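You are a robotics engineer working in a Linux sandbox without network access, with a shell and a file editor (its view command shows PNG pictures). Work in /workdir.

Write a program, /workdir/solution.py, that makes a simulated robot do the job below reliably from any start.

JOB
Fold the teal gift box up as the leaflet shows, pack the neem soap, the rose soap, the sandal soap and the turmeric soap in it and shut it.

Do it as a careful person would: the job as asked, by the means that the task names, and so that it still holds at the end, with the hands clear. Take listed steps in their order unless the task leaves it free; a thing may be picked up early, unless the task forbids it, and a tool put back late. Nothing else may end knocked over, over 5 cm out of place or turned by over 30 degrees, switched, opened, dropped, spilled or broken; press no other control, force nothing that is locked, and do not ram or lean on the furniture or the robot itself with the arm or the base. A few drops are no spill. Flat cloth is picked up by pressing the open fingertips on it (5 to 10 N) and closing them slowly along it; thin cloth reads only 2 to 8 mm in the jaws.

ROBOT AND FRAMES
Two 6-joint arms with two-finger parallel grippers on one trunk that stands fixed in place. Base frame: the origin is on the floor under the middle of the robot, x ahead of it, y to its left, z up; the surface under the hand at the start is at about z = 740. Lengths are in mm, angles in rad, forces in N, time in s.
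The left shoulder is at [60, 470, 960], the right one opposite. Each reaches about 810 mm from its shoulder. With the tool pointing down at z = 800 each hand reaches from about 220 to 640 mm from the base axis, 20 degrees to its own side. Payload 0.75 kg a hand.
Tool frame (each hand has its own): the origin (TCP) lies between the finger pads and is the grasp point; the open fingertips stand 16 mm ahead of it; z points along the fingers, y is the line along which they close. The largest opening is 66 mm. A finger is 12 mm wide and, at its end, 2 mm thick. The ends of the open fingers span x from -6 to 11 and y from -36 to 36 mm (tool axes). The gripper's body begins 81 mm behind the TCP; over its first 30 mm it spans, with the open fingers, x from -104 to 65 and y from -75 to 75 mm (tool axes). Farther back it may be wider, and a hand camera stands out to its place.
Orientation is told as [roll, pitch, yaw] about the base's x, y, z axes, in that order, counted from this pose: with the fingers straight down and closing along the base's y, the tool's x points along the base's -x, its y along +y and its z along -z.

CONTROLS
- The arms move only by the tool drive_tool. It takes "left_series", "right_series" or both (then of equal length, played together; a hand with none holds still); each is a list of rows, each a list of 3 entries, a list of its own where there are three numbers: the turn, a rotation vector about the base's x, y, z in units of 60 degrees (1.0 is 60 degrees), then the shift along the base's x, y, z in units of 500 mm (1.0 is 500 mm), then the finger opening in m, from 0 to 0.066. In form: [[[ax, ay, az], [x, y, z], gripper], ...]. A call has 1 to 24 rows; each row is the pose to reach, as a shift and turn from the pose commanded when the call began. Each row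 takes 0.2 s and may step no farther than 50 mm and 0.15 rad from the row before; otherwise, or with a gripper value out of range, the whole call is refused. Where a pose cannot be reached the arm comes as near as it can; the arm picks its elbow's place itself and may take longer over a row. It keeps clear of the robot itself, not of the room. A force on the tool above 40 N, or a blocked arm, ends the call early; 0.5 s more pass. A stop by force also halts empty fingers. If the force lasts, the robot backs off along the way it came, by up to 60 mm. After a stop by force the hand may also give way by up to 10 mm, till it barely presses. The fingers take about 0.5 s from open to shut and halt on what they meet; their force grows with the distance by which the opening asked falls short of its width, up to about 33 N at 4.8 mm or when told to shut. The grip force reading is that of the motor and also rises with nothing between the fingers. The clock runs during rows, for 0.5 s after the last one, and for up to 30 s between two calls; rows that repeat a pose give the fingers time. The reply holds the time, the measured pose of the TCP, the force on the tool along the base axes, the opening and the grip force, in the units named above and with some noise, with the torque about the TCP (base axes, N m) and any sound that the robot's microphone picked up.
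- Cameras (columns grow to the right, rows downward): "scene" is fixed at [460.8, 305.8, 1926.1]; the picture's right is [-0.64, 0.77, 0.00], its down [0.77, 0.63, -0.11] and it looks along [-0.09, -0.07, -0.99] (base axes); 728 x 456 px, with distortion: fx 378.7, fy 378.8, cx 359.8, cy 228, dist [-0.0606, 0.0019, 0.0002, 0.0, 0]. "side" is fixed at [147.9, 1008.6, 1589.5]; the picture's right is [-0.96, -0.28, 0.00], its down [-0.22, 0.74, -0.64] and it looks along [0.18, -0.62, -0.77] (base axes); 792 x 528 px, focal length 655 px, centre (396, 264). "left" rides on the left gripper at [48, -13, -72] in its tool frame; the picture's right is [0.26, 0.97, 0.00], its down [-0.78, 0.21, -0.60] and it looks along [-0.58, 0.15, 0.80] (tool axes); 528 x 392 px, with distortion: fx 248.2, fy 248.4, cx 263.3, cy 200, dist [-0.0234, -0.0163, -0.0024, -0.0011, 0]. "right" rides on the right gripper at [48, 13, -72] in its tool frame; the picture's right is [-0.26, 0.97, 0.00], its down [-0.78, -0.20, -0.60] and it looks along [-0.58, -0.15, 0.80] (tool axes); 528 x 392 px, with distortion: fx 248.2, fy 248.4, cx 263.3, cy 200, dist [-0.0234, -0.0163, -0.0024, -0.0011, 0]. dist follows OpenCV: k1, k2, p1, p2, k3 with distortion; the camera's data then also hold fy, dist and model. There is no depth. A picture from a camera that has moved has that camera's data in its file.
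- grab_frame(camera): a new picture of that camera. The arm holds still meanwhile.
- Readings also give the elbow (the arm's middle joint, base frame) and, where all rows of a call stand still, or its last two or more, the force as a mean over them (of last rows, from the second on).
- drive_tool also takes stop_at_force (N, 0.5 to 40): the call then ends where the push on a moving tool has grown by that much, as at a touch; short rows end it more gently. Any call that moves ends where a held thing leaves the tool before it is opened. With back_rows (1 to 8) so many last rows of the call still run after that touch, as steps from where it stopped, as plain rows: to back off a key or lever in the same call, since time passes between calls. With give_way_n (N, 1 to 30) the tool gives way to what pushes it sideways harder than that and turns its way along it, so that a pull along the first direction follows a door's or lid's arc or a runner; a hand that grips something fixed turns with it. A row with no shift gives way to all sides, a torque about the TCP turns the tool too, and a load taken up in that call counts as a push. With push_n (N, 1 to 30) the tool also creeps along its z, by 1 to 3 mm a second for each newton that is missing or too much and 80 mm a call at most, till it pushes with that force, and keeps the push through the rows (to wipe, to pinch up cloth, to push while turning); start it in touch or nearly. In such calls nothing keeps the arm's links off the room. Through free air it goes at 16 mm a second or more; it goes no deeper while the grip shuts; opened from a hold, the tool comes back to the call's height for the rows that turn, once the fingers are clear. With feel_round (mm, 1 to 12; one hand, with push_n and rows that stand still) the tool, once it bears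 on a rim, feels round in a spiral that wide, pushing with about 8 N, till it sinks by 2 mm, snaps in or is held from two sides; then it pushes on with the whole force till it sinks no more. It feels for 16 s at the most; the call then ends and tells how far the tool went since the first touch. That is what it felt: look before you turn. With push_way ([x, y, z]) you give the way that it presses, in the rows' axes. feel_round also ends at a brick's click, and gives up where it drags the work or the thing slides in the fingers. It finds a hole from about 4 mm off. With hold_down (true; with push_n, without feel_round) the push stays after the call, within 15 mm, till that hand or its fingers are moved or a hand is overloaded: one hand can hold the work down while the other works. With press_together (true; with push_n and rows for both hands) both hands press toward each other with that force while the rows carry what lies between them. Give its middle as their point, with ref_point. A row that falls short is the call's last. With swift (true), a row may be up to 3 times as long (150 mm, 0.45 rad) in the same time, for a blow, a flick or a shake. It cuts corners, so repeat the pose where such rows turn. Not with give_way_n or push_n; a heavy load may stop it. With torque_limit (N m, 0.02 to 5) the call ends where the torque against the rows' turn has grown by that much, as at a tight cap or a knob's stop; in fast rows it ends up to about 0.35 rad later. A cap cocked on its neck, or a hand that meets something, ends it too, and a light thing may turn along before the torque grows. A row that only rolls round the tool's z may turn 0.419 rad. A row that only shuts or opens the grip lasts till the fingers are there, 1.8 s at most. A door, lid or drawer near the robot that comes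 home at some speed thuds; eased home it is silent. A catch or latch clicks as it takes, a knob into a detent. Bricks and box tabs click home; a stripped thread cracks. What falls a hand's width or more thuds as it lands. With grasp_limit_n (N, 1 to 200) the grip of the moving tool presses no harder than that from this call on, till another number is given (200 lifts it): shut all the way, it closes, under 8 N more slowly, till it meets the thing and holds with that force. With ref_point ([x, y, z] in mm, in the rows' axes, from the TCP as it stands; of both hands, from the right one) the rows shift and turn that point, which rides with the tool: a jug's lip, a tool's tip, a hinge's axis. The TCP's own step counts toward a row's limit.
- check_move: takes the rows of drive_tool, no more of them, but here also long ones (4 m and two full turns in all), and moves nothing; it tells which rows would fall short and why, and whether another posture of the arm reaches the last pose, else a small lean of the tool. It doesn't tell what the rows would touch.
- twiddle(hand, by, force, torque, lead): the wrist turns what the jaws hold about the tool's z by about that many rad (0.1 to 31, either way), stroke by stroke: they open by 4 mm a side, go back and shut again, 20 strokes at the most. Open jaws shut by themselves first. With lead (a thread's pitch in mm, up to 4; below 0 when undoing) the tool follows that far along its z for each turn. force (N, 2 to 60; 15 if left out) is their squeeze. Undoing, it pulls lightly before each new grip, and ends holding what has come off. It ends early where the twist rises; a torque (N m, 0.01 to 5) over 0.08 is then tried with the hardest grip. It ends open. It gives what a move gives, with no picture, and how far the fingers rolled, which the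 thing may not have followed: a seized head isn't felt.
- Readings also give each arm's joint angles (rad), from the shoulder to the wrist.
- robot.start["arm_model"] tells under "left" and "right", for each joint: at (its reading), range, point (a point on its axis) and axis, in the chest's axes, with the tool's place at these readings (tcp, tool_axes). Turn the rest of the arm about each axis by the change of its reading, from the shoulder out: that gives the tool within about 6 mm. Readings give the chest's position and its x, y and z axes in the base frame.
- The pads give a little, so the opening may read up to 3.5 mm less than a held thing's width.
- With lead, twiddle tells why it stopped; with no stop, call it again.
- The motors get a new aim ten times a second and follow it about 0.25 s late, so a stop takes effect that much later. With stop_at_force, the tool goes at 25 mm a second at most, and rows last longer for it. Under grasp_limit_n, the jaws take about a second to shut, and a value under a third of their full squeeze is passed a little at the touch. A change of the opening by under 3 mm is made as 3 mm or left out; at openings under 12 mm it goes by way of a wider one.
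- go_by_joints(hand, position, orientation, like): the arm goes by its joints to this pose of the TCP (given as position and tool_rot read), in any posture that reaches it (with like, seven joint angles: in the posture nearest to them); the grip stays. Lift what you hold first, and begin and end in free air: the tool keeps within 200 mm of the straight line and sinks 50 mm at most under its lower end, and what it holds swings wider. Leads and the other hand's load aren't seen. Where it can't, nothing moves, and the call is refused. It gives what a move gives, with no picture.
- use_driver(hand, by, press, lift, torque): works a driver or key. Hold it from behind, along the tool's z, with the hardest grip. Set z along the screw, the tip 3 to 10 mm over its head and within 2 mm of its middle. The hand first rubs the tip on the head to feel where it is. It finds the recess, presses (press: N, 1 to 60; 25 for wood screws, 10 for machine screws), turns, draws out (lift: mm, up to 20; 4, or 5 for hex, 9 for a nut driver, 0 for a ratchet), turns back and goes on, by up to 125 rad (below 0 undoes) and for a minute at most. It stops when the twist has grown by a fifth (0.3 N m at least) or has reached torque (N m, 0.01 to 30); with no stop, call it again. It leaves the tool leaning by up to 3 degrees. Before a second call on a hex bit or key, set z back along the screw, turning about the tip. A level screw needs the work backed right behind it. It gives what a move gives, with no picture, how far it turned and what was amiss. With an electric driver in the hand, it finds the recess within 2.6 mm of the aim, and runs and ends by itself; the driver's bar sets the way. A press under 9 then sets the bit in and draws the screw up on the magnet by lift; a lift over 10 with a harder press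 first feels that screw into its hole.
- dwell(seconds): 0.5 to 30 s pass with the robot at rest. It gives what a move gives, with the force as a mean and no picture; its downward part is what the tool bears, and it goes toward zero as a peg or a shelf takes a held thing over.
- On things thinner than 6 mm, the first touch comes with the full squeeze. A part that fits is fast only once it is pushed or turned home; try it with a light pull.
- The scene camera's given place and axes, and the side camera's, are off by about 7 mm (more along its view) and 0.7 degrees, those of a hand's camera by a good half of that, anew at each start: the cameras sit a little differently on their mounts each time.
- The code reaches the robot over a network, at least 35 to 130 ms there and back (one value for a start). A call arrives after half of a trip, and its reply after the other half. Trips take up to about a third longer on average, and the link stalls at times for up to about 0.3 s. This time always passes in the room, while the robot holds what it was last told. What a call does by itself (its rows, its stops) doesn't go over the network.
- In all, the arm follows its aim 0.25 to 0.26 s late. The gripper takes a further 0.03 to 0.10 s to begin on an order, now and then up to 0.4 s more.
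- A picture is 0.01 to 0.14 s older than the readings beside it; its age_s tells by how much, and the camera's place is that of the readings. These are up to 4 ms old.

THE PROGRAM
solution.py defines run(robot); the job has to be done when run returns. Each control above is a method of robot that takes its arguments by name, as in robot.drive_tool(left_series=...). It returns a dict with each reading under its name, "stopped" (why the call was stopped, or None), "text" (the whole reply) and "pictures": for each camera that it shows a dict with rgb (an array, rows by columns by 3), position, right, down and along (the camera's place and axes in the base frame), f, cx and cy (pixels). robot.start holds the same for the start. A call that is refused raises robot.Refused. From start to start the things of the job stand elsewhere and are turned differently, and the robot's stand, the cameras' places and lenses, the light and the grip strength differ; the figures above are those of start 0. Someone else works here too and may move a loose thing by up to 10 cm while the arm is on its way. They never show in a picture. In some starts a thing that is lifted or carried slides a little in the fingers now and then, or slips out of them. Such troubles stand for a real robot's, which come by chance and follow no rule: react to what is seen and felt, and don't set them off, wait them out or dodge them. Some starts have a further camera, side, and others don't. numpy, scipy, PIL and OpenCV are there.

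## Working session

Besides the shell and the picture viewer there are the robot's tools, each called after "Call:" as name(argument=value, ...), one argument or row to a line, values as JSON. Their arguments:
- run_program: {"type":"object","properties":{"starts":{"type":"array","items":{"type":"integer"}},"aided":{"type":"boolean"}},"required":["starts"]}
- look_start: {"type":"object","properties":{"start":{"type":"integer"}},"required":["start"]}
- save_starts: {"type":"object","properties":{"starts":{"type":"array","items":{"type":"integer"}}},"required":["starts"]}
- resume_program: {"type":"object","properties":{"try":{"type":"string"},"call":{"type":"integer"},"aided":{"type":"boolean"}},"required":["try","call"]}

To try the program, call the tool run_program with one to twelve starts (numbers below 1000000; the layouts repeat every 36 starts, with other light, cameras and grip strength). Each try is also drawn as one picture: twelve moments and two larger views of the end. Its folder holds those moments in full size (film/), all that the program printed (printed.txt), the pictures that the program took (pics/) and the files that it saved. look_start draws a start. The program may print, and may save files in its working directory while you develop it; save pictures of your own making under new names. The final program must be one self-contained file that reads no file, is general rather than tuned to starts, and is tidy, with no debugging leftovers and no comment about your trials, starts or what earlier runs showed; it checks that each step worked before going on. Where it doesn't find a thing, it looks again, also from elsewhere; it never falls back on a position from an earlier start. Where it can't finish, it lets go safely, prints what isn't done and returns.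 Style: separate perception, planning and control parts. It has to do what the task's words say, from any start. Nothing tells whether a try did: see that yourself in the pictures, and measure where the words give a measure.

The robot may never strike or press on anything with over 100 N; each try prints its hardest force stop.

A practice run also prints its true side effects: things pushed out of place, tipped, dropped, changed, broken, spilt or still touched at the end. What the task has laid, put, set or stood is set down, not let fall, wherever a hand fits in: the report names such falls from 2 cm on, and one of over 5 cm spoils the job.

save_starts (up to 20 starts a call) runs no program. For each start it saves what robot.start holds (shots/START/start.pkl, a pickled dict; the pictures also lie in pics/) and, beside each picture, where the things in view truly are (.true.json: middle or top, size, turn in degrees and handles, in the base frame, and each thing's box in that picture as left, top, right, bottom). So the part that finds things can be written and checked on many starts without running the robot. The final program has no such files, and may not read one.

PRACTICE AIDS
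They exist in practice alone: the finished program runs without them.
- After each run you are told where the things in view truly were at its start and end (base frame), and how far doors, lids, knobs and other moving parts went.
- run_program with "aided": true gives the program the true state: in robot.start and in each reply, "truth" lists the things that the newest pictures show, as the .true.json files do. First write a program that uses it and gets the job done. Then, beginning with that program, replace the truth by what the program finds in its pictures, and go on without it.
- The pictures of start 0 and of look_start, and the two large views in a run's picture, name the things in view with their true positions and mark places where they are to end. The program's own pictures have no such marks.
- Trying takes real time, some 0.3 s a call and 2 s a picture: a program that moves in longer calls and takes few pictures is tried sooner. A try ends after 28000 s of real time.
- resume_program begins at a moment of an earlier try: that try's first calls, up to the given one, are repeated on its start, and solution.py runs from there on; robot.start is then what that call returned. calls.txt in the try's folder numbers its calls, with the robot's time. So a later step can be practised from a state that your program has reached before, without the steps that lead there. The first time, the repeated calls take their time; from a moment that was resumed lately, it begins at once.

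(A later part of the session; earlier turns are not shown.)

View /tmp/a.png

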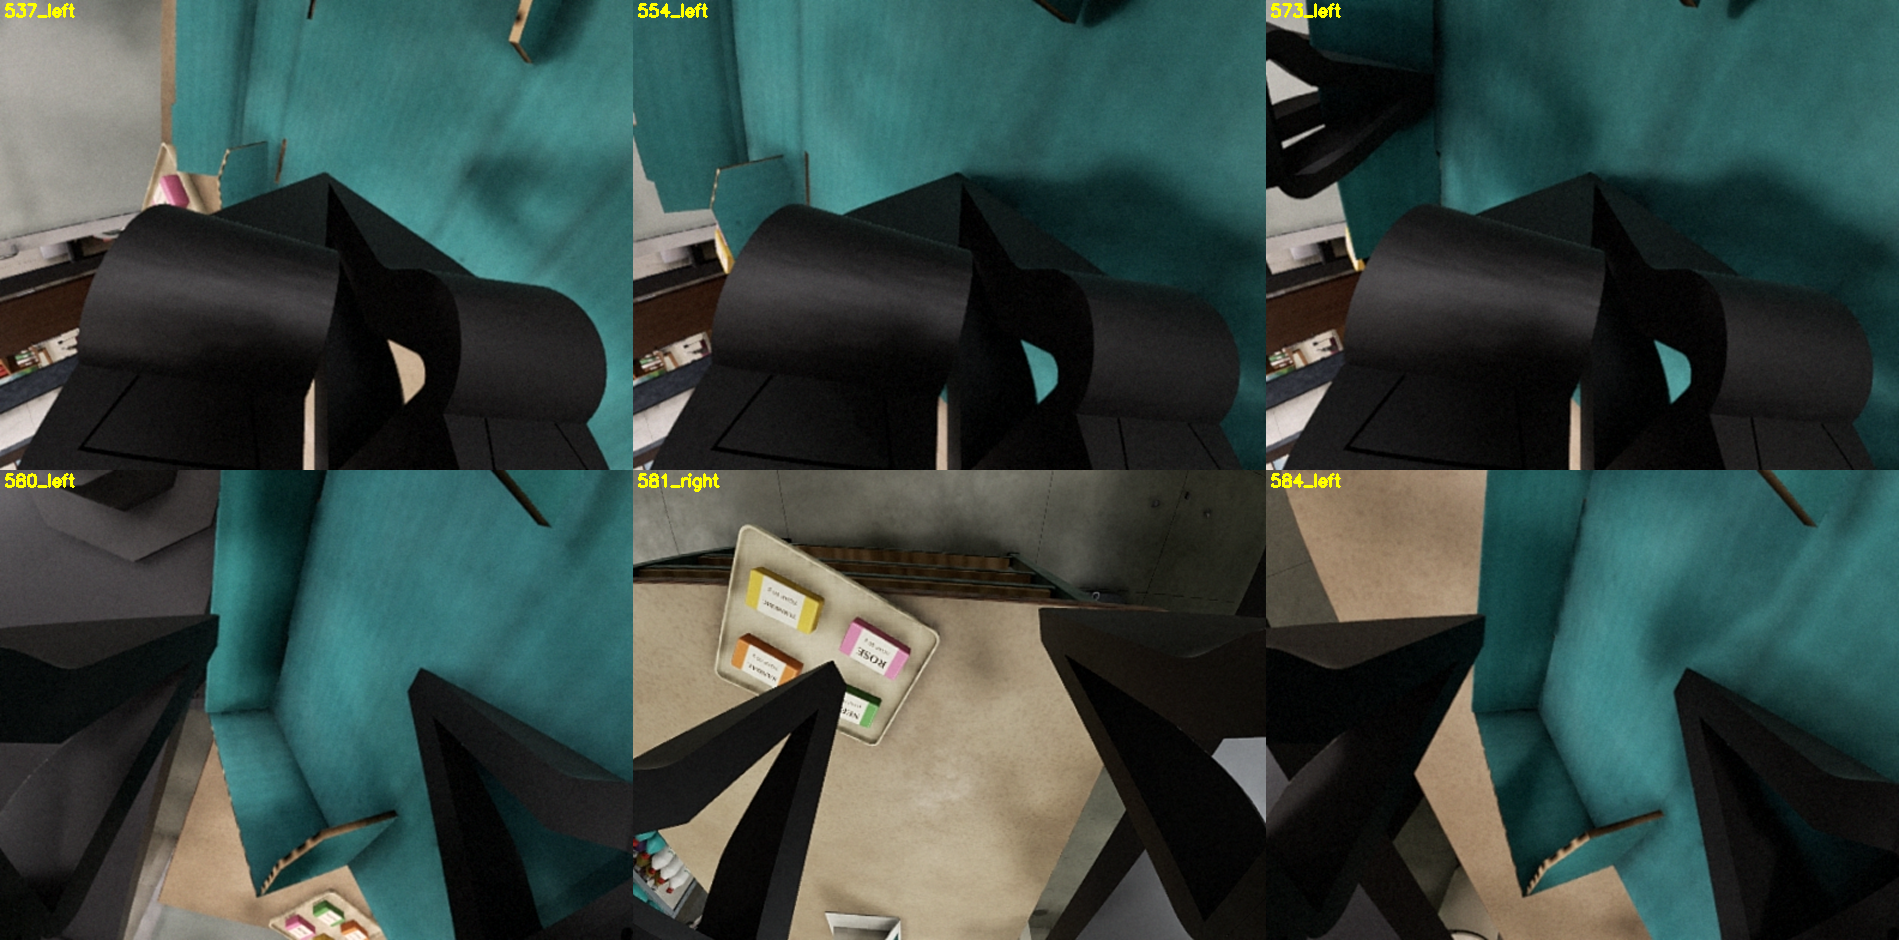

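```bash
cd /workdir; wc -l src/*.py
```

```text
   188 src/a_geometry.py
    72 src/b_box.py
   258 src/c_sight.py
    92 src/c_things.py
    89 src/c_track.py
   396 src/d_plan.py
   198 src/e_control.py
     2 src/ed.py
   492 src/f_job.py
    12 src/g_run.py
    72 src/mock.py
    10 src/x_run.py
   132 src/z_dev.py
  2013 total
```

```bash
cd /workdir/src; cat a_geometry.py b_box.py
```

```text
"""Fold the teal gift box as the leaflet shows, pack the four soaps in it and shut it.

Parts: geometry, the model of the box, perception, planning, arm control, and the job itself.
Lengths are in mm, forces in N, joint angles in rad, all other angles in degrees.
"""
from collections import namedtuple
from contextlib import suppress

import cv2
import numpy as np
from scipy.spatial.transform import Rotation


class Unfinished(Exception):
    """A step cannot be done."""


# ======================================================================================
# Geometry
# ======================================================================================

X, Y, UP = np.eye(3)
TABLE = 740.0


def vec(*values):
    return np.array(values, float)


def sin(degrees):
    return np.sin(np.radians(degrees))


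def cos(degrees):
    return np.cos(np.radians(degrees))


def unit(v):
    return np.asarray(v, float) / np.linalg.norm(v)


def turn(axis, degrees):
    """Rotation matrix (or matrices) about a unit axis."""
    x, y, z = axis
    cross = np.array([[0, -z, y], [z, 0, -x], [-y, x, 0]])
    angle = np.asarray(degrees, float)[..., None, None]
    return np.eye(3) + sin(angle) * cross + (1 - cos(angle)) * (cross @ cross)


def turn_between(a, b):
    """Rotation vector that takes the axes a to the axes b."""
    return Rotation.from_matrix(b @ a.T).as_rotvec()


def axes(z, y):
    """Tool axes with the fingers along z, closing as nearly along y as they can."""
    z = unit(z)
    y = unit(y - z * (y @ z))
    return np.array([np.cross(y, z), y, z]).T


def place(pose, points):
    """Points of a thing that lies at pose (x, y, yaw; or many such), in the base frame."""
    pose = np.asarray(pose, float)
    origin = np.concatenate([pose[..., :2], np.full(pose.shape[:-1] + (1,), TABLE)], -1)
    if np.ndim(points) == 2:
        origin = origin[..., None, :]
    return origin + np.asarray(points, float) @ np.swapaxes(turn(UP, pose[..., 2]), -1, -2)


def rectangle(length, width, z=0.0):
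    return np.array([[-1, -1, 0], [1, -1, 0], [1, 1, 0], [-1, 1, 0]]) * vec(length, width, 0) / 2 + UP * z


def along_outline(corners, step):
    """Points round a polygon, at most step apart."""
    return np.concatenate([np.linspace(a, b, int(np.linalg.norm(b - a) / step) + 1, endpoint=False)
                           for a, b in zip(corners, np.roll(corners, -1, 0))])


class Way(namedtuple('Way', 'p R gap push', defaults=[np.zeros(3)])):
    """A pose of a hand, its opening, and the force that its fingertips are to exert."""

    def shifted(self, by):
        return Way(self.p + by, self.R, self.gap)

    def backed(self, distance):
        return self.shifted(-self.R[:, 2] * distance)

    def opened(self, gap):
        return self._replace(gap=gap)

    def placed(self, pose):
        R = turn(UP, pose[2])
        return Way(place(pose, self.p), R @ self.R, self.gap, R @ self.push)


TIP = vec(4.5, 0, 16)   # middle of the fingertips' ends in the tool frame
TIP_WIDTH, TIP_THICKNESS, WIDEST = 11.0, 2.5, 66.0


def tips_at(point, R, gap, across=0.0, push=(0, 0, 0), lowest=False):
    """The way with the fingertips' end (so far across the jaws; or its lowest corner) at a point."""
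    corner = -TIP_WIDTH / 2 * np.clip(R[2, 0] / 0.05, -1, 1) if lowest else 0.0
    return Way(point - R @ (TIP + vec(corner, across, 0)), R, gap, vec(*push))


# ---- Kinematics of the arms

SHOULDER = {'left': vec(60, 470, 960), 'right': vec(60, -470, 960)}
JOINT_SIGNS = {'left': vec(-1, 1, 1, -1, 1, -1), 'right': np.ones(6)}
JOINT_LOW = vec(-3.054, -1.815, 0.035, -3.054, -1.833, -3.054)
JOINT_HIGH = vec(3.054, 1.222, 3.107, 3.054, 2.199, 3.054)
UPPER_ARM, UPPER_ARM_BEND, FOREARM, HAND = 305.85, 0.1963, 300.0, 199.7
FINGERS_DOWN = np.diag([-1.0, 1, -1])
FLANGE = np.array([[0, 0, 1.0], [0, 1, 0], [-1, 0, 0]])
PLATFORM_FRONT, PLATFORM_UNDERSIDE, PLATFORM_TOP = 183.0, 785.0, 830.0


def joint(axis, angle):
    return turn(axis, np.degrees(angle))


def chain(side, q):
    """TCP, tool axes, and a point and the direction of each joint's axis."""
    shoulder, waist = SHOULDER[side], joint(UP, q[0])
    elbow = shoulder + waist @ joint(Y, q[1] + UPPER_ARM_BEND) @ UP * UPPER_ARM
    forearm = waist @ joint(Y, q[1] + q[2] - np.pi / 2)
    wrist = elbow + forearm[:, 0] * FOREARM
    rolled = forearm @ joint(X, q[3])
    R = rolled @ joint(Y, q[4]) @ joint(X, q[5]) @ FLANGE
    points = np.array([shoulder, shoulder, elbow, wrist, wrist, wrist])
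    directions = np.array([UP, waist[:, 1], waist[:, 1], forearm[:, 0], rolled[:, 1], R[:, 2]])
    return wrist + R[:, 2] * HAND, R, points, directions


def forward(side, q):
    return chain(side, q)[:2]


def inverse(side, p, R):
    """Joint angles for one pose or many; nan where the arm is too short."""
    wrist = p - R[..., 2] * HAND - SHOULDER[side]
    out, distance = np.hypot(wrist[..., 0], wrist[..., 1]), np.linalg.norm(wrist, axis=-1)
    with np.errstate(invalid='ignore'):
        at_shoulder = np.arccos((UPPER_ARM ** 2 + distance ** 2 - FOREARM ** 2) / (2 * UPPER_ARM * distance))
        at_elbow = np.arccos((UPPER_ARM ** 2 + FOREARM ** 2 - distance ** 2) / (2 * UPPER_ARM * FOREARM))
    q0 = np.arctan2(wrist[..., 1], wrist[..., 0])
    q1 = np.arctan2(out, wrist[..., 2]) - at_shoulder - UPPER_ARM_BEND
    q2 = np.pi - at_elbow + UPPER_ARM_BEND
    M = np.swapaxes(joint(UP, q0) @ joint(Y, q1 + q2 - np.pi / 2), -1, -2) @ R @ FLANGE.T
    return np.stack([q0, q1, q2, np.arctan2(M[..., 1, 0], -M[..., 2, 0]), np.arccos(np.clip(M[..., 0, 0], -1, 1)),
                     np.arctan2(M[..., 0, 1], M[..., 0, 2])], -1)


class Flaws:
    """How an arm differs from its drawing: the errors of its six joint readings (mrad),
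    and of its shoulder's place (mm) and tilt (mrad)."""

    def __init__(self, side, errors=np.zeros(11)):
        self.side, self.offsets = side, errors[:6] / 1000
        self.shoulder, self.tilt = SHOULDER[side] + errors[6:9], cv2.Rodrigues(np.r_[errors[9:], 0] / 1000)[0]

    def forward(self, q):
        p, R = forward(self.side, q + self.offsets)
        return self.shoulder + self.tilt @ (p - SHOULDER[self.side]), self.tilt @ R

    def inverse(self, p, R):
        return inverse(self.side, SHOULDER[self.side] + (p - self.shoulder) @ self.tilt, self.tilt.T @ R) - self.offsets


def joint_margin(q):
    return np.nan_to_num(np.minimum(q - JOINT_LOW, JOINT_HIGH - q).min(-1), nan=-1.0)


def block(xs, ys, zs):
    return np.array([[x, y, z] for x in xs for y in ys for z in zs], float)


# Rail, two cameras and wrist of a gripper, in its tool frame.
HAND_BLOCKS = [block((-37, 25), (-75, 75), (-103, -72)), block((25, 62), (-28, 28), (-93, -73)),
               block((-114, -37), (-22, 22), (-145, -96)), block((-35, 35), (-40, 40), (-230, -103))]


def hand_points(gap):
    fingers = [block((-half, half), (-gap / 2 - thick, gap / 2 + thick), [z])
               for z, half, thick in ((10, 15, 17), (-20, 17, 21), (-50, 27, 26))]
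    return np.concatenate(HAND_BLOCKS + fingers)


# ======================================================================================
# The box: u (x) points from the base to the lid, v (y) to the left, z up from the table
# ======================================================================================

CARD = 2.8
Panel = namedtuple('Panel', 'parent hinge outward outline')   # as it lies in the flat blank


def cut_blank():
    def flat(points):
        return np.array([[u, v, CARD / 2] for u, v in points])

    def both_halves(points):
        return flat(points + [(u, -v) for u, v in reversed(points)])

    def across(parent, u, half):
        return Panel(parent, vec(u, 0, CARD / 2), X * np.sign(u), both_halves(half))

    panels = {
        'base': Panel(None, None, None, both_halves([(-66.5, 101.5), (66.4, 101.5)])),
        'front wall': across('base', -66.5, [(-66.5, 101.5), (-115.2, 101.5)]),
        'wall top': across('front wall', -115.2, [(-115.2, 99.3), (-121.7, 99.3)]),
        'inner wall': across('wall top', -121.7, [(-121.7, 99.3), (-167, 96.5), (-167, 73), (-170.2, 71),
                                                  (-170.2, 41), (-167, 39)]),
        'back wall': across('base', 66.4, [(66.4, 101.5), (114.4, 101.5)]),
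        'lid': across('back wall', 114.4, [(114.4, 97.2), (237.5, 97.2)]),
        'flap': across('lid', 237.5, [(237.5, 92), (276.5, 81)]),
    }
    for name, s in (('left', 1), ('right', -1)):
        def beside(parent, hinge, outward, points):
            return Panel(parent, vec(hinge[0], s * hinge[1], CARD / 2), outward, flat([(u, s * v) for u, v in points]))

        panels[name + ' side'] = beside('base', (0, 101.5), s * Y,
                                        [(-63.5, 101.5), (-63.5, 149.7), (63, 149.7), (63, 101.5)])
        panels[name + ' front ear'] = beside(name + ' side', (-63.5, 126), -X,
                                             [(-63.5, 104.5), (-122, 104.5), (-122, 138), (-104, 148), (-63.5, 148)])
        panels[name + ' back ear'] = beside(name + ' side', (63, 126), X,
                                            [(63, 104.5), (118, 104.5), (118, 138), (100, 148), (63, 148)])
        panels[name + ' wing'] = beside('lid', (188, 97.2), s * Y, [(120.5, 97.2), (125, 112.5), (140, 126),
                                                                    (163, 137.5), (214, 137.5), (229.5, 97.2)])
    return panels


PANELS = cut_blank()
CREASES = [name for name in PANELS if name != 'base']
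SOAP = vec(70, 40, 21)
TRAY, TRAY_FLOOR = vec(190, 220, 14), 4.0


def panel_frames(angles):
    """For each panel, (R, t) that take its points from the flat blank to their folded place."""
    frames = {'base': (np.eye(3), np.zeros(3))}
    for name in CREASES:
        panel = PANELS[name]
        R, t = frames[panel.parent]
        fold = turn(np.cross(panel.outward, UP), angles[name])
        frames[name] = R @ fold, t + R @ (panel.hinge - fold @ panel.hinge)
    return frames


def footprint(angles):
    """Points along the edges of all panels."""
    return np.concatenate([along_outline(PANELS[name].outline, 40) @ R.T + t
                           for name, (R, t) in panel_frames(angles).items()])


def depth(name):
    """How far a panel reaches from its crease."""
    panel = PANELS[name]
    return 45.3 if name == 'inner wall' else ((panel.outline - panel.hinge) @ panel.outward).max()
```

```bash
cd /workdir/src; cat c_sight.py c_things.py c_track.py
```

```text
# ======================================================================================
# Perception: the model of the box is fitted to the outline of the teal in pictures
# ======================================================================================

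class Picture:
    """A picture sorted by colour, its lens, and the place that is given for its camera."""

    def __init__(self, camera, data, mount=None):
        self.camera, self.mount = camera, mount
        self.p = vec(*data['position'])
        self.R = Rotation.from_matrix(np.array([data['right'], data['down'], data['along']]).T).as_matrix()
        self.focal, self.middle = vec(data['f'], data.get('fy', data['f'])), vec(data['cx'], data['cy'])
        self.distortion = data.get('dist', np.zeros(5))
        if mount:
            tool = self.R @ mount[1].T
            self.joints = inverse(camera, self.p - tool @ mount[0], tool)
        self.rgb = data['rgb'].astype(np.float32)
        self.teal = self.rgb @ np.float32([-1, 0.5, 0.5])
        self.light, smooth = self.rgb.mean(2), cv2.GaussianBlur(self.rgb, (0, 0), 0.6)
        self.is_teal = self.teal / (3 * self.light + 30) > 0.09
        self.yellow = smooth @ np.float32([0.7, 0.3, -1])
        warmth = self.yellow / (smooth.sum(2) + 30)
        beige = (self.light > 100) & (warmth > 0.03)
        warmth, light = warmth - np.median(np.r_[warmth[beige], 0.08]), self.light / np.median(np.r_[self.light[beige], 160])
        self.is_table = ((warmth > -0.034) & (light > 0.62)) | ((warmth > -0.012) & (light > 0.42))
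        self.is_white = ((warmth < -0.034) & (light > 0.8) | (warmth < -0.018) & (light > 1.2)) & (warmth > -0.13)
        tint = -np.diff(smooth) / (smooth.sum(2, keepdims=True) + 30)   # red over green, green over blue
        self.tint = tint - np.median(np.r_[tint[beige], [[0.04, 0.05]]], 0)
        self.is_plain = self.is_table & (np.linalg.norm(self.tint, axis=2) < 0.06)


class View:
    """A picture with its camera where it truly is. The errors are those of the camera's place
    (mm and mrad along its axes) and, for a hand's camera, the flaws of its arm."""

    def __init__(self, picture, errors):
        self.picture, p, R = picture, picture.p, picture.R
        if picture.mount:
            tcp, tool = Flaws(picture.camera, errors[6:]).forward(picture.joints)
            p, R = tcp + tool @ picture.mount[0], tool @ picture.mount[1]
        self.p, self.R = p + R @ errors[:3], R @ cv2.Rodrigues(errors[3:6] / 1000)[0]

    def pixels(self, points):
        local = (points - self.p) @ self.R
        x, y = np.moveaxis(local[..., :2] / np.maximum(local[..., 2:], 5), -1, 0)
        k1, k2, p1, p2, k3 = self.picture.distortion
        r2 = np.minimum(x * x + y * y, 2.6)   # beyond the picture's corners the lens model is void
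        gain, xy = 1 + r2 * (k1 + r2 * (k2 + r2 * k3)), np.clip(x * y, -1.3, 1.3)
        bent = np.stack([x * gain + 2 * p1 * xy + p2 * (r2 + 2 * np.minimum(x * x, r2)),
                         y * gain + 2 * p2 * xy + p1 * (r2 + 2 * np.minimum(y * y, r2))], -1)
        return np.clip(bent * self.picture.focal + self.picture.middle, -3000, 3000)

    def read(self, layer, pixels):
        """A layer of the picture at a grid of pixels; zero outside."""
        return cv2.remap(layer.astype(np.float32), pixels.astype(np.float32), None, cv2.INTER_LINEAR)

    def sum_over(self, layer, polygons):
        """The sum of a layer over what convex polygons (or the hulls of solids) cover."""
        mask = np.zeros(layer.shape, np.uint8)
        ends = np.cumsum([len(polygon) for polygon in polygons])[:-1]
        for corners in np.split(np.int32(self.pixels(np.concatenate(polygons)) * 8), ends):
            cv2.fillConvexPoly(mask, cv2.convexHull(corners), 1, shift=3)
        return cv2.mean(layer, mask)[0] * cv2.countNonZero(mask)


def climb(score, start, steps, halvings):
    """Goes uphill along the given steps, which are halved where none of them gains."""
    best, here = score(start), start
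    for scale in 0.5 ** np.arange(halvings + 1):
        for _ in range(12):
            before = best
            for step in np.r_[steps, -steps] * scale:
                value = score(here + step)
                if value > best:
                    best, here = value, here + step
            if best == before:
                break
    return here, best


# All unknowns stand in one vector: the pose of the box, its angles, and the errors of the cameras.
POSE, ANGLES = slice(0, 3), slice(3, 17)
ERRORS = {'scene': slice(17, 23), 'left': slice(23, 40), 'right': slice(40, 57)}
UNKNOWNS = np.eye(57)
ANGLE = {name: 3 + i for i, name in enumerate(CREASES)}


def blank_map():
    """Which panel lies at each millimetre of the flat blank (-1: none), counted from (-200, -200)."""
    labels = np.full((500, 400), -1, np.int32)
    for i, panel in enumerate(PANELS.values()):
        cv2.fillPoly(labels, [np.int32(np.round(panel.outline[:, 1::-1] + 200))], i)
    return labels


def panel_at(points):
    cells = np.clip(np.nan_to_num(points[..., :2]) + 200.5, 0, np.array(BLANK_MAP.shape) - 1).astype(int)
    return BLANK_MAP[cells[..., 0], cells[..., 1]]


def rim_points():
    """Points along the edges of all panels: their panel, place and outward direction in the flat blank."""
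    rows = []
    for i, panel in enumerate(PANELS.values()):
        for a, b in zip(panel.outline, np.roll(panel.outline, -1, 0)):
            count, outward = int((np.linalg.norm(b - a) - 4) / 5), np.cross(unit(b - a), UP)
            outward *= -1 if panel_at((a + b) / 2 + 2 * outward) == i else 1
            rows += [(i, a + (b - a) * (k + 1) / (count + 1), outward) for k in range(count)]
    return [np.array(column) for column in zip(*rows)]


BLANK_MAP = blank_map()
RIM_PANEL, RIM_POINT, RIM_OUTWARD = rim_points()
RIM_IS_CUT = panel_at(RIM_POINT + 1.6 * RIM_OUTWARD) < 0
Match = namedtuple('Match', 'rim face target normal contradicted')


class Shape:
    """The panels of the box in the base frame."""

    def __init__(self, x):
        frames, yaw = panel_frames(dict(zip(CREASES, x[ANGLES]))).values(), turn(UP, x[2])
        self.R = yaw @ np.array([R for R, _ in frames])
        self.t = place(x[POSE], np.array([t for _, t in frames]))

    def polygons(self):
        return [panel.outline @ R.T + t for panel, R, t in zip(PANELS.values(), self.R, self.t)]

    def rim(self, which, face):
        """Rim points on the upper (1) or lower (-1) face of the card."""
        panels = RIM_PANEL[which]
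        return np.einsum('nij,nj->ni', self.R[panels], RIM_POINT[which] + np.outer(face * CARD / 2, UP)) + self.t[panels]

    def first_hit(self, eye, points):
        """At what share of the way from the eye to each point the line of sight meets a panel."""
        origin, rays = np.einsum('pji,pj->pi', self.R, eye - self.t)[:, None], (points - eye) @ self.R
        share = (CARD / 2 - origin[..., 2]) / np.where(np.abs(rays[..., 2]) < 1e-6, 1e-6, rays[..., 2])
        hit = panel_at(origin + share[..., None] * rays) == np.arange(len(PANELS))[:, None]
        return np.where(hit & (share > 0), share, np.inf).min(0)

    def match(self, view, reach):
        """Finds, within so many pixels of the rim points in sight, where the teal ends."""
        R, picture, every = self.R[RIM_PANEL], view.picture, np.arange(len(RIM_PANEL))
        outward, up = np.einsum('nij,nj->ni', R, RIM_OUTWARD), R[:, :, 2]
        face = np.sign(((view.p - self.t[RIM_PANEL]) * up).sum(1) - CARD / 2)
        points = self.rim(every, face)
        rays = points - view.p
        distance = np.linalg.norm(rays, axis=1)
        aside = np.cross(rays, np.cross(up, outward))
        aside *= (np.sign((aside * outward).sum(1)) / (np.linalg.norm(aside, axis=1) + 1e-9))[:, None]
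        grain = distance / picture.focal[0]   # mm to a pixel
        bare = np.isinf(self.first_hit(view.p, points + aside * 3 * grain[:, None]))
        cut_shows = RIM_IS_CUT & (-(aside * up).sum(1) * face * CARD > 0.9 * grain)
        rim = np.flatnonzero((bare | cut_shows) & (self.first_hit(view.p, points) > 1 - 2 / distance)
                             & ((aside * outward).sum(1) * 30 > 3 * grain) & (rays @ view.R[:, 2] > 30))
        if not len(rim):
            return Match(rim, face[rim], np.zeros((0, 2)), np.zeros((0, 2)), 0)
        pixels = view.pixels(points[rim])
        tangent = view.pixels(points[rim] + np.cross(up, outward)[rim]) - pixels
        normal = tangent[:, ::-1] * (1, -1) / (np.linalg.norm(tangent, axis=1, keepdims=True) + 1e-9)
        normal *= np.sign((normal * (view.pixels(points[rim] + aside[rim]) - pixels)).sum(1, keepdims=True))
        steps = np.arange(-reach - 3, reach + 3.1, 0.5)
        across = pixels[:, None] + steps[:, None] * normal[:, None]
        teal, is_teal, is_table = (view.read(layer, across) for layer in (picture.teal, picture.is_teal, picture.is_table))
        drop = teal[:, 4:-8] - teal[:, 8:-4]
        valid = (is_teal[:, 2:-10] > 0.9) & np.where(bare[rim, None], is_table[:, 12:] > 0.9,
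                                                     (drop > 0.4 * teal[:, 2:-10]) & (is_teal[:, 12:] > 0.9))
        best = np.argmax(drop * valid * (1 - 0.3 * np.abs(steps[6:-6]) / reach), 1).clip(1, drop.shape[1] - 2)
        rows = np.arange(len(rim))
        before, peak, after = (drop[rows, best + k] for k in (-1, 0, 1))
        found = valid[rows, best] & (peak >= np.maximum(before, after)) & (peak > 6)
        offset = steps[6 + best] + 0.25 * (after - before) / np.maximum(2 * peak - before - after, 1e-3)
        middle = len(steps) // 2
        contradicted = (is_table[:, middle - 6] > 0.9) | (is_teal[:, middle + 6] > 0.9)
        return Match(rim[found], face[rim][found], (pixels + offset[:, None] * normal)[found], normal[found],
                     int((contradicted & bare[rim]).sum()))


def views_of(pictures, x):
    return [View(picture, x[ERRORS[picture.camera]]) for picture in pictures]


def overlap(pictures):
    """A score for unknowns: the teal that the model covers, less the table that it covers."""
    evidence = [picture.is_teal.astype(np.int8) - picture.is_table for picture in pictures]

    def score(x):
        polygons = Shape(x).polygons()
        return sum(view.sum_over(layer, polygons) for view, layer in zip(views_of(pictures, x), evidence))
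    return score


Fit = namedtuple('Fit', 'x doubt agreeing contradicted')


def fit_edges(pictures, x, expected, spread, reaches):
    """Moves the unknowns, each within its spread of what is expected, till the model lies on the edges."""
    free = np.flatnonzero(spread)

    def misses(x):
        shape = Shape(x)
        return np.concatenate([((view.pixels(shape.rim(m.rim, m.face)) - m.target) * m.normal).sum(1)
                               for view, m in zip(views_of(pictures, x), matches)])

    for reach in reaches:
        shape = Shape(x)
        matches = [shape.match(view, reach) for view in views_of(pictures, x)]
        miss = misses(x)
        slopes = np.array([misses(x + 0.05 * UNKNOWNS[i]) - miss for i in free]).T / 0.05
        step = np.zeros(len(free))
        for scale in (reach, reach / 2, reach / 4, reach / 4):
            weighted = slopes.T / (1 + ((miss + slopes @ step) / scale) ** 2) ** 2
            information = weighted @ slopes + np.diag(spread[free] ** -2.0)
            step = np.linalg.solve(information, (expected - x)[free] / spread[free] ** 2 - weighted @ miss)
        x = x + step @ UNKNOWNS[free]
    doubt = np.sqrt(np.diag(np.linalg.inv(information))) @ UNKNOWNS[free]
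    return Fit(x, doubt, int((np.abs(misses(x)) < 1).sum()), sum(m.contradicted for m in matches))


# A grid over the table, for maps of it.
CELL = 4.0
GRID = np.stack(np.meshgrid(np.arange(100, 860, CELL), np.arange(-620, 620, CELL), [TABLE], indexing='ij'), -1)[:, :, 0]


def cells(points):
    """The cells of the grid that lie nearest to points."""
    return np.clip(np.round((points[..., :2] - GRID[0, 0, :2]) / CELL), 0, np.array(GRID.shape[:2]) - 1).astype(int)


def from_above(view, layer, height=0.0):
    """A layer of the picture, laid over the grid."""
    points = GRID + UP * height
    return view.read(layer, view.pixels(points)) * ((points - view.p) @ view.R[:, 2] > 30)


def patches(mask, least_area):
    """The grid points of each patch of a map, the largest first."""
    _, labels, stats, _ = cv2.connectedComponentsWithStats(np.uint8(mask))
    areas = stats[1:, cv2.CC_STAT_AREA] * CELL ** 2
    return [GRID[labels == i + 1] for i in np.argsort(-areas) if areas[i] >= least_area]


POSE_STEPS = UNKNOWNS[POSE] * vec(24, 24, 6)[:, None]


def search_table(pictures, x):
    """The unknowns with the box at the few places on the table where it fits best."""
    score, middle, tries = overlap(pictures), footprint(dict(zip(CREASES, x[ANGLES]))).mean(0), [x]
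    for view in views_of(pictures, x):
        for patch in patches(from_above(view, view.picture.is_teal) > 0.5, 4000)[:2]:
            tries += [np.r_[(patch.mean(0) - turn(UP, yaw) @ middle)[:2], yaw, x[3:]] for yaw in range(-130, 220, 15)]
    found = []
    for start in sorted(tries, key=score, reverse=True):
        if len(found) < 4 and all(np.abs((start - other)[POSE] * (1, 1, 2)).max() > 60 for other in found):
            found.append(climb(score, start, POSE_STEPS, 3)[0])
    return found


# ---- The tray, the soaps and the room

def find_tray(views):
    """The pose of the tray, which is less red than the table and has a bright rim; and how well it shows."""
    rim = along_outline(rectangle(*TRAY[:2] - 5), 14)
    outward = np.sign(rim) * (np.abs(rim) > TRAY / 2 - 3) * (1, 1, 0)
    rim, outward = (points[np.abs(outward).sum(1) == 1] for points in (rim, outward))

    def score(poses):
        total = 0
        for view in views:
            def at(layer, out, height):
                return view.read(layer, view.pixels(place(poses, rim + outward * out + UP * height)))

            picture = view.picture
            plain = at(picture.is_plain, 10, 0) * at(picture.is_plain, -10, TRAY_FLOOR)
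            step = at(picture.tint[..., 0], 10, 0) - at(picture.tint[..., 0], -10, TRAY_FLOOR)
            total += (np.clip(step / 0.015, -1, 1) * plain).mean(1)
        return total / len(views)

    poses = block(np.arange(290, 740, 14), np.arange(-500, 60, 14), np.arange(0, 180, 10))
    for spacing in (4, 1.5, 0):
        scores = np.concatenate([score(part) for part in np.array_split(poses, len(poses) // 5000 + 1)])
        poses = poses[np.argmax(scores)] + block(*[np.arange(-3, 4)] * 3) * spacing * vec(1, 1, 0.6)
    return poses[0], scores.max()


# In the order of packing: each soap's hue, as a direction in the plane of tints, and the breadth of that.
SOAP_HUES = {'neem soap': (140, 25), 'rose soap': (-35, 30), 'sandal soap': (35, 20), 'turmeric soap': (76, 18)}
LABEL = 43.0


def soap_colour(picture, name):
    hue, breadth = SOAP_HUES[name]
    red, yellow = np.moveaxis(picture.tint, -1, 0)
    near = np.abs(np.degrees(np.arctan2(yellow, red)) - hue) < breadth
    return np.clip((np.hypot(red, yellow) - 0.04) / 0.05, 0, 1) * near * (picture.light > 25)


def find_soap(views, name, floor):
    """The pose of a soap that lies so high over the table, and the share of its colour that shows."""
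    colours = [soap_colour(view.picture, name) for view in views]
    evidence = [colour - 0.35 for colour in colours]
    solid = np.r_[rectangle(*SOAP[:2], floor), rectangle(*SOAP[:2], floor + SOAP[2])]
    label = rectangle(LABEL, SOAP[1], floor + SOAP[2])

    def coloured(pose, layers):
        return vec(*(view.sum_over(layer, [place(pose, solid)]) - view.sum_over(layer, [place(pose, label)])
                     for view, layer in zip(views, layers)))

    def score(pose):
        return coloured(pose, evidence).sum()

    above = sum(from_above(view, colour, floor + SOAP[2]) for view, colour in zip(views, colours))
    above = cv2.GaussianBlur(above, (0, 0), 30 / CELL) * (GRID[..., 0] > PLATFORM_FRONT)
    middle = GRID[np.unravel_index(np.argmax(above), above.shape)][:2]
    tries = [np.r_[middle + turn(UP, yaw)[:2, 0] * along, yaw] for yaw in range(0, 180, 15) for along in (-25, 0, 25)]
    pose = max((climb(score, start, np.diag([8.0, 8, 8]), 4) for start in sorted(tries, key=score)[-3:]),
               key=lambda result: result[1])[0]
    return pose, coloured(pose, colours) / (coloured(pose, [np.ones_like(colour) for colour in colours]) + 5)


class Room:
    """The near and the right edge of the table, and the leaflet's stand, as seen from above."""

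    def __init__(self, view):
        picture, xs, ys = view.picture, GRID[:, 0, 0], GRID[0, :, 1]
        seen = from_above(view, np.ones_like(picture.light)) > 0.99
        yellow = from_above(view, np.where(picture.is_teal, 30, picture.yellow.clip(0, 60)))

        def edge(places, strip, axis, before):
            profile = (yellow * seen * strip).sum(axis) / ((seen * strip).sum(axis) + 1e-3)
            enough = (seen * strip).sum(axis) > 8
            rise = (profile[3:] - profile[:-3]) * enough[:-3] * (places[3:] < before)
            return places[np.argmax(rise) + 2] if rise.max() > 0.2 * np.median(profile[enough]) else places[enough][0]

        self.near = edge(xs, (ys > -250) & (ys < 500), 1, 330)
        self.right = edge(ys, ((xs > 260) & (xs < 620))[:, None], 0, -150)
        paper = (from_above(view, picture.is_white) > 0.5) & (xs > 340)[:, None] & (ys > 200)
        paper = cv2.morphologyEx(np.uint8(paper), cv2.MORPH_OPEN, np.ones((3, 3)))
        free = np.ones(seen.shape, np.uint8)
        for patch in patches(paper, 3000)[:1]:
            cv2.fillConvexPoly(free, cv2.convexHull(np.int32(cells(patch)[:, ::-1])), 0)
        self.from_stand = cv2.distanceTransform(free, cv2.DIST_L2, 5).clip(0, 100) * CELL

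    def off_stand(self, points):
        return self.from_stand[tuple(np.moveaxis(cells(points), -1, 0))]

    def on_table(self, points):
        return np.minimum(points[..., 0] - self.near, points[..., 1] - self.right)


# ---- Keeping track

CAMERAS = ('scene', 'left', 'right')
CAMERA_SPREAD = np.r_[8, 8, 8, 10, 10, 10, [4, 4, 4, 5, 5, 5, 15, 8, 8, 50, 50, 50, 3, 3, 3, 4, 4] * 2]
AIMING_STEPS = np.concatenate([UNKNOWNS[ERRORS['scene']][3:] * 8] + [UNKNOWNS[ERRORS[side]][9:12] * 40 for side in SHOULDER])


class Box:
    def __init__(self):
        self.pose, self.angles = vec(350, 150, 0), dict.fromkeys(CREASES, 0.0)

    def middle(self):
        edges = footprint(self.angles)
        return place(self.pose, (edges.min(0) + edges.max(0)) / 2)


def tool_axes(readings, side):
    return Rotation.from_euler('xyz', readings[side + '_tool_rot']).as_matrix() @ FINGERS_DOWN


def merit(fit):
    return fit.agreeing - fit.contradicted


def is_sound(fit):
    return fit.agreeing > 40 and fit.contradicted < 0.25 * fit.agreeing


class Eyes:
    """Takes the pictures, and keeps what they tell of the box and of the cameras' errors."""

    def __init__(self, robot):
        self.robot, self.box, self.errors, self.mounts = robot, Box(), np.zeros(len(CAMERA_SPREAD)), {}
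        for side in SHOULDER:
            camera, tool = Picture(side, robot.start['pictures'][side]), tool_axes(robot.start, side)
            self.mounts[side] = tool.T @ (camera.p - robot.start[side + '_position']), tool.T @ camera.R

    def shoot(self, *cameras):
        return [Picture(camera, self.robot.grab_frame(camera=camera)['pictures'][camera], self.mounts.get(camera))
                for camera in cameras]

    def unknowns(self, angles=()):
        return np.r_[self.box.pose, list({**self.box.angles, **dict(angles)}.values()), self.errors]

    def views(self, pictures):
        return views_of(pictures, self.unknowns())

    def flaws(self, side):
        return Flaws(side, self.unknowns()[ERRORS[side]][6:])

    def adopt(self, fit):
        """Takes a fit over if it agrees with the pictures."""
        if is_sound(fit):
            self.box.pose, self.box.angles = fit.x[POSE].copy(), dict(zip(CREASES, fit.x[ANGLES]))
            self.errors = fit.x[ANGLES.stop:]
        return is_sound(fit)

    def calibrate(self, pictures, search=False):
        """Finds the flat blank and, from its outline, how far the cameras and the joints' readings are off."""
        def refine(x):
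            x = climb(overlap(pictures), x, np.r_[POSE_STEPS / 2, AIMING_STEPS], 2)[0]
            spread = np.r_[50, 50, 10, np.zeros(len(CREASES)), CAMERA_SPREAD]
            return fit_edges(pictures, x, x * (np.arange(len(x)) < ANGLES.stop), spread, (16, 12, 8, 5, 3, 2, 2))

        starts = search_table(pictures, self.unknowns()) if search else [self.unknowns()]
        return self.adopt(max(map(refine, starts), key=merit))

    def locate(self, pictures, guesses):
        """Finds the box, whose angles are as before but for one of the guesses."""
        covered = overlap(pictures)

        def refine(guess, start):
            loose = UNKNOWNS[[ANGLE[name] for name in guess]]
            x = climb(covered, start, POSE_STEPS / 2, 2)[0]
            x = climb(lambda x: covered(x) - 1.5 * np.abs(x - start)[ANGLES].sum(), x, np.r_[POSE_STEPS / 3, loose * 16], 2)[0]
            spread = np.r_[20, 20, 5, np.full(len(CREASES), 1.5), 0 * self.errors] + 8 * loose.sum(0)
            return fit_edges(pictures, x, x, spread, (5, 3, 2, 2))

        fits = [refine(guess, self.unknowns(guess)) for guess in guesses]
        if not any(map(is_sound, fits)):
            fits = [refine(guess, start) for guess in guesses for start in search_table(pictures, self.unknowns(guess))]
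        return self.adopt(max(fits, key=merit))

    def box_is_in_place(self, pictures):
        x = self.unknowns()
        fit = fit_edges(pictures, x, x, np.r_[3, 3, 1, np.zeros(len(x) - 3)], (3, 2))
        return fit.contradicted < 12 + 0.3 * fit.agreeing
```

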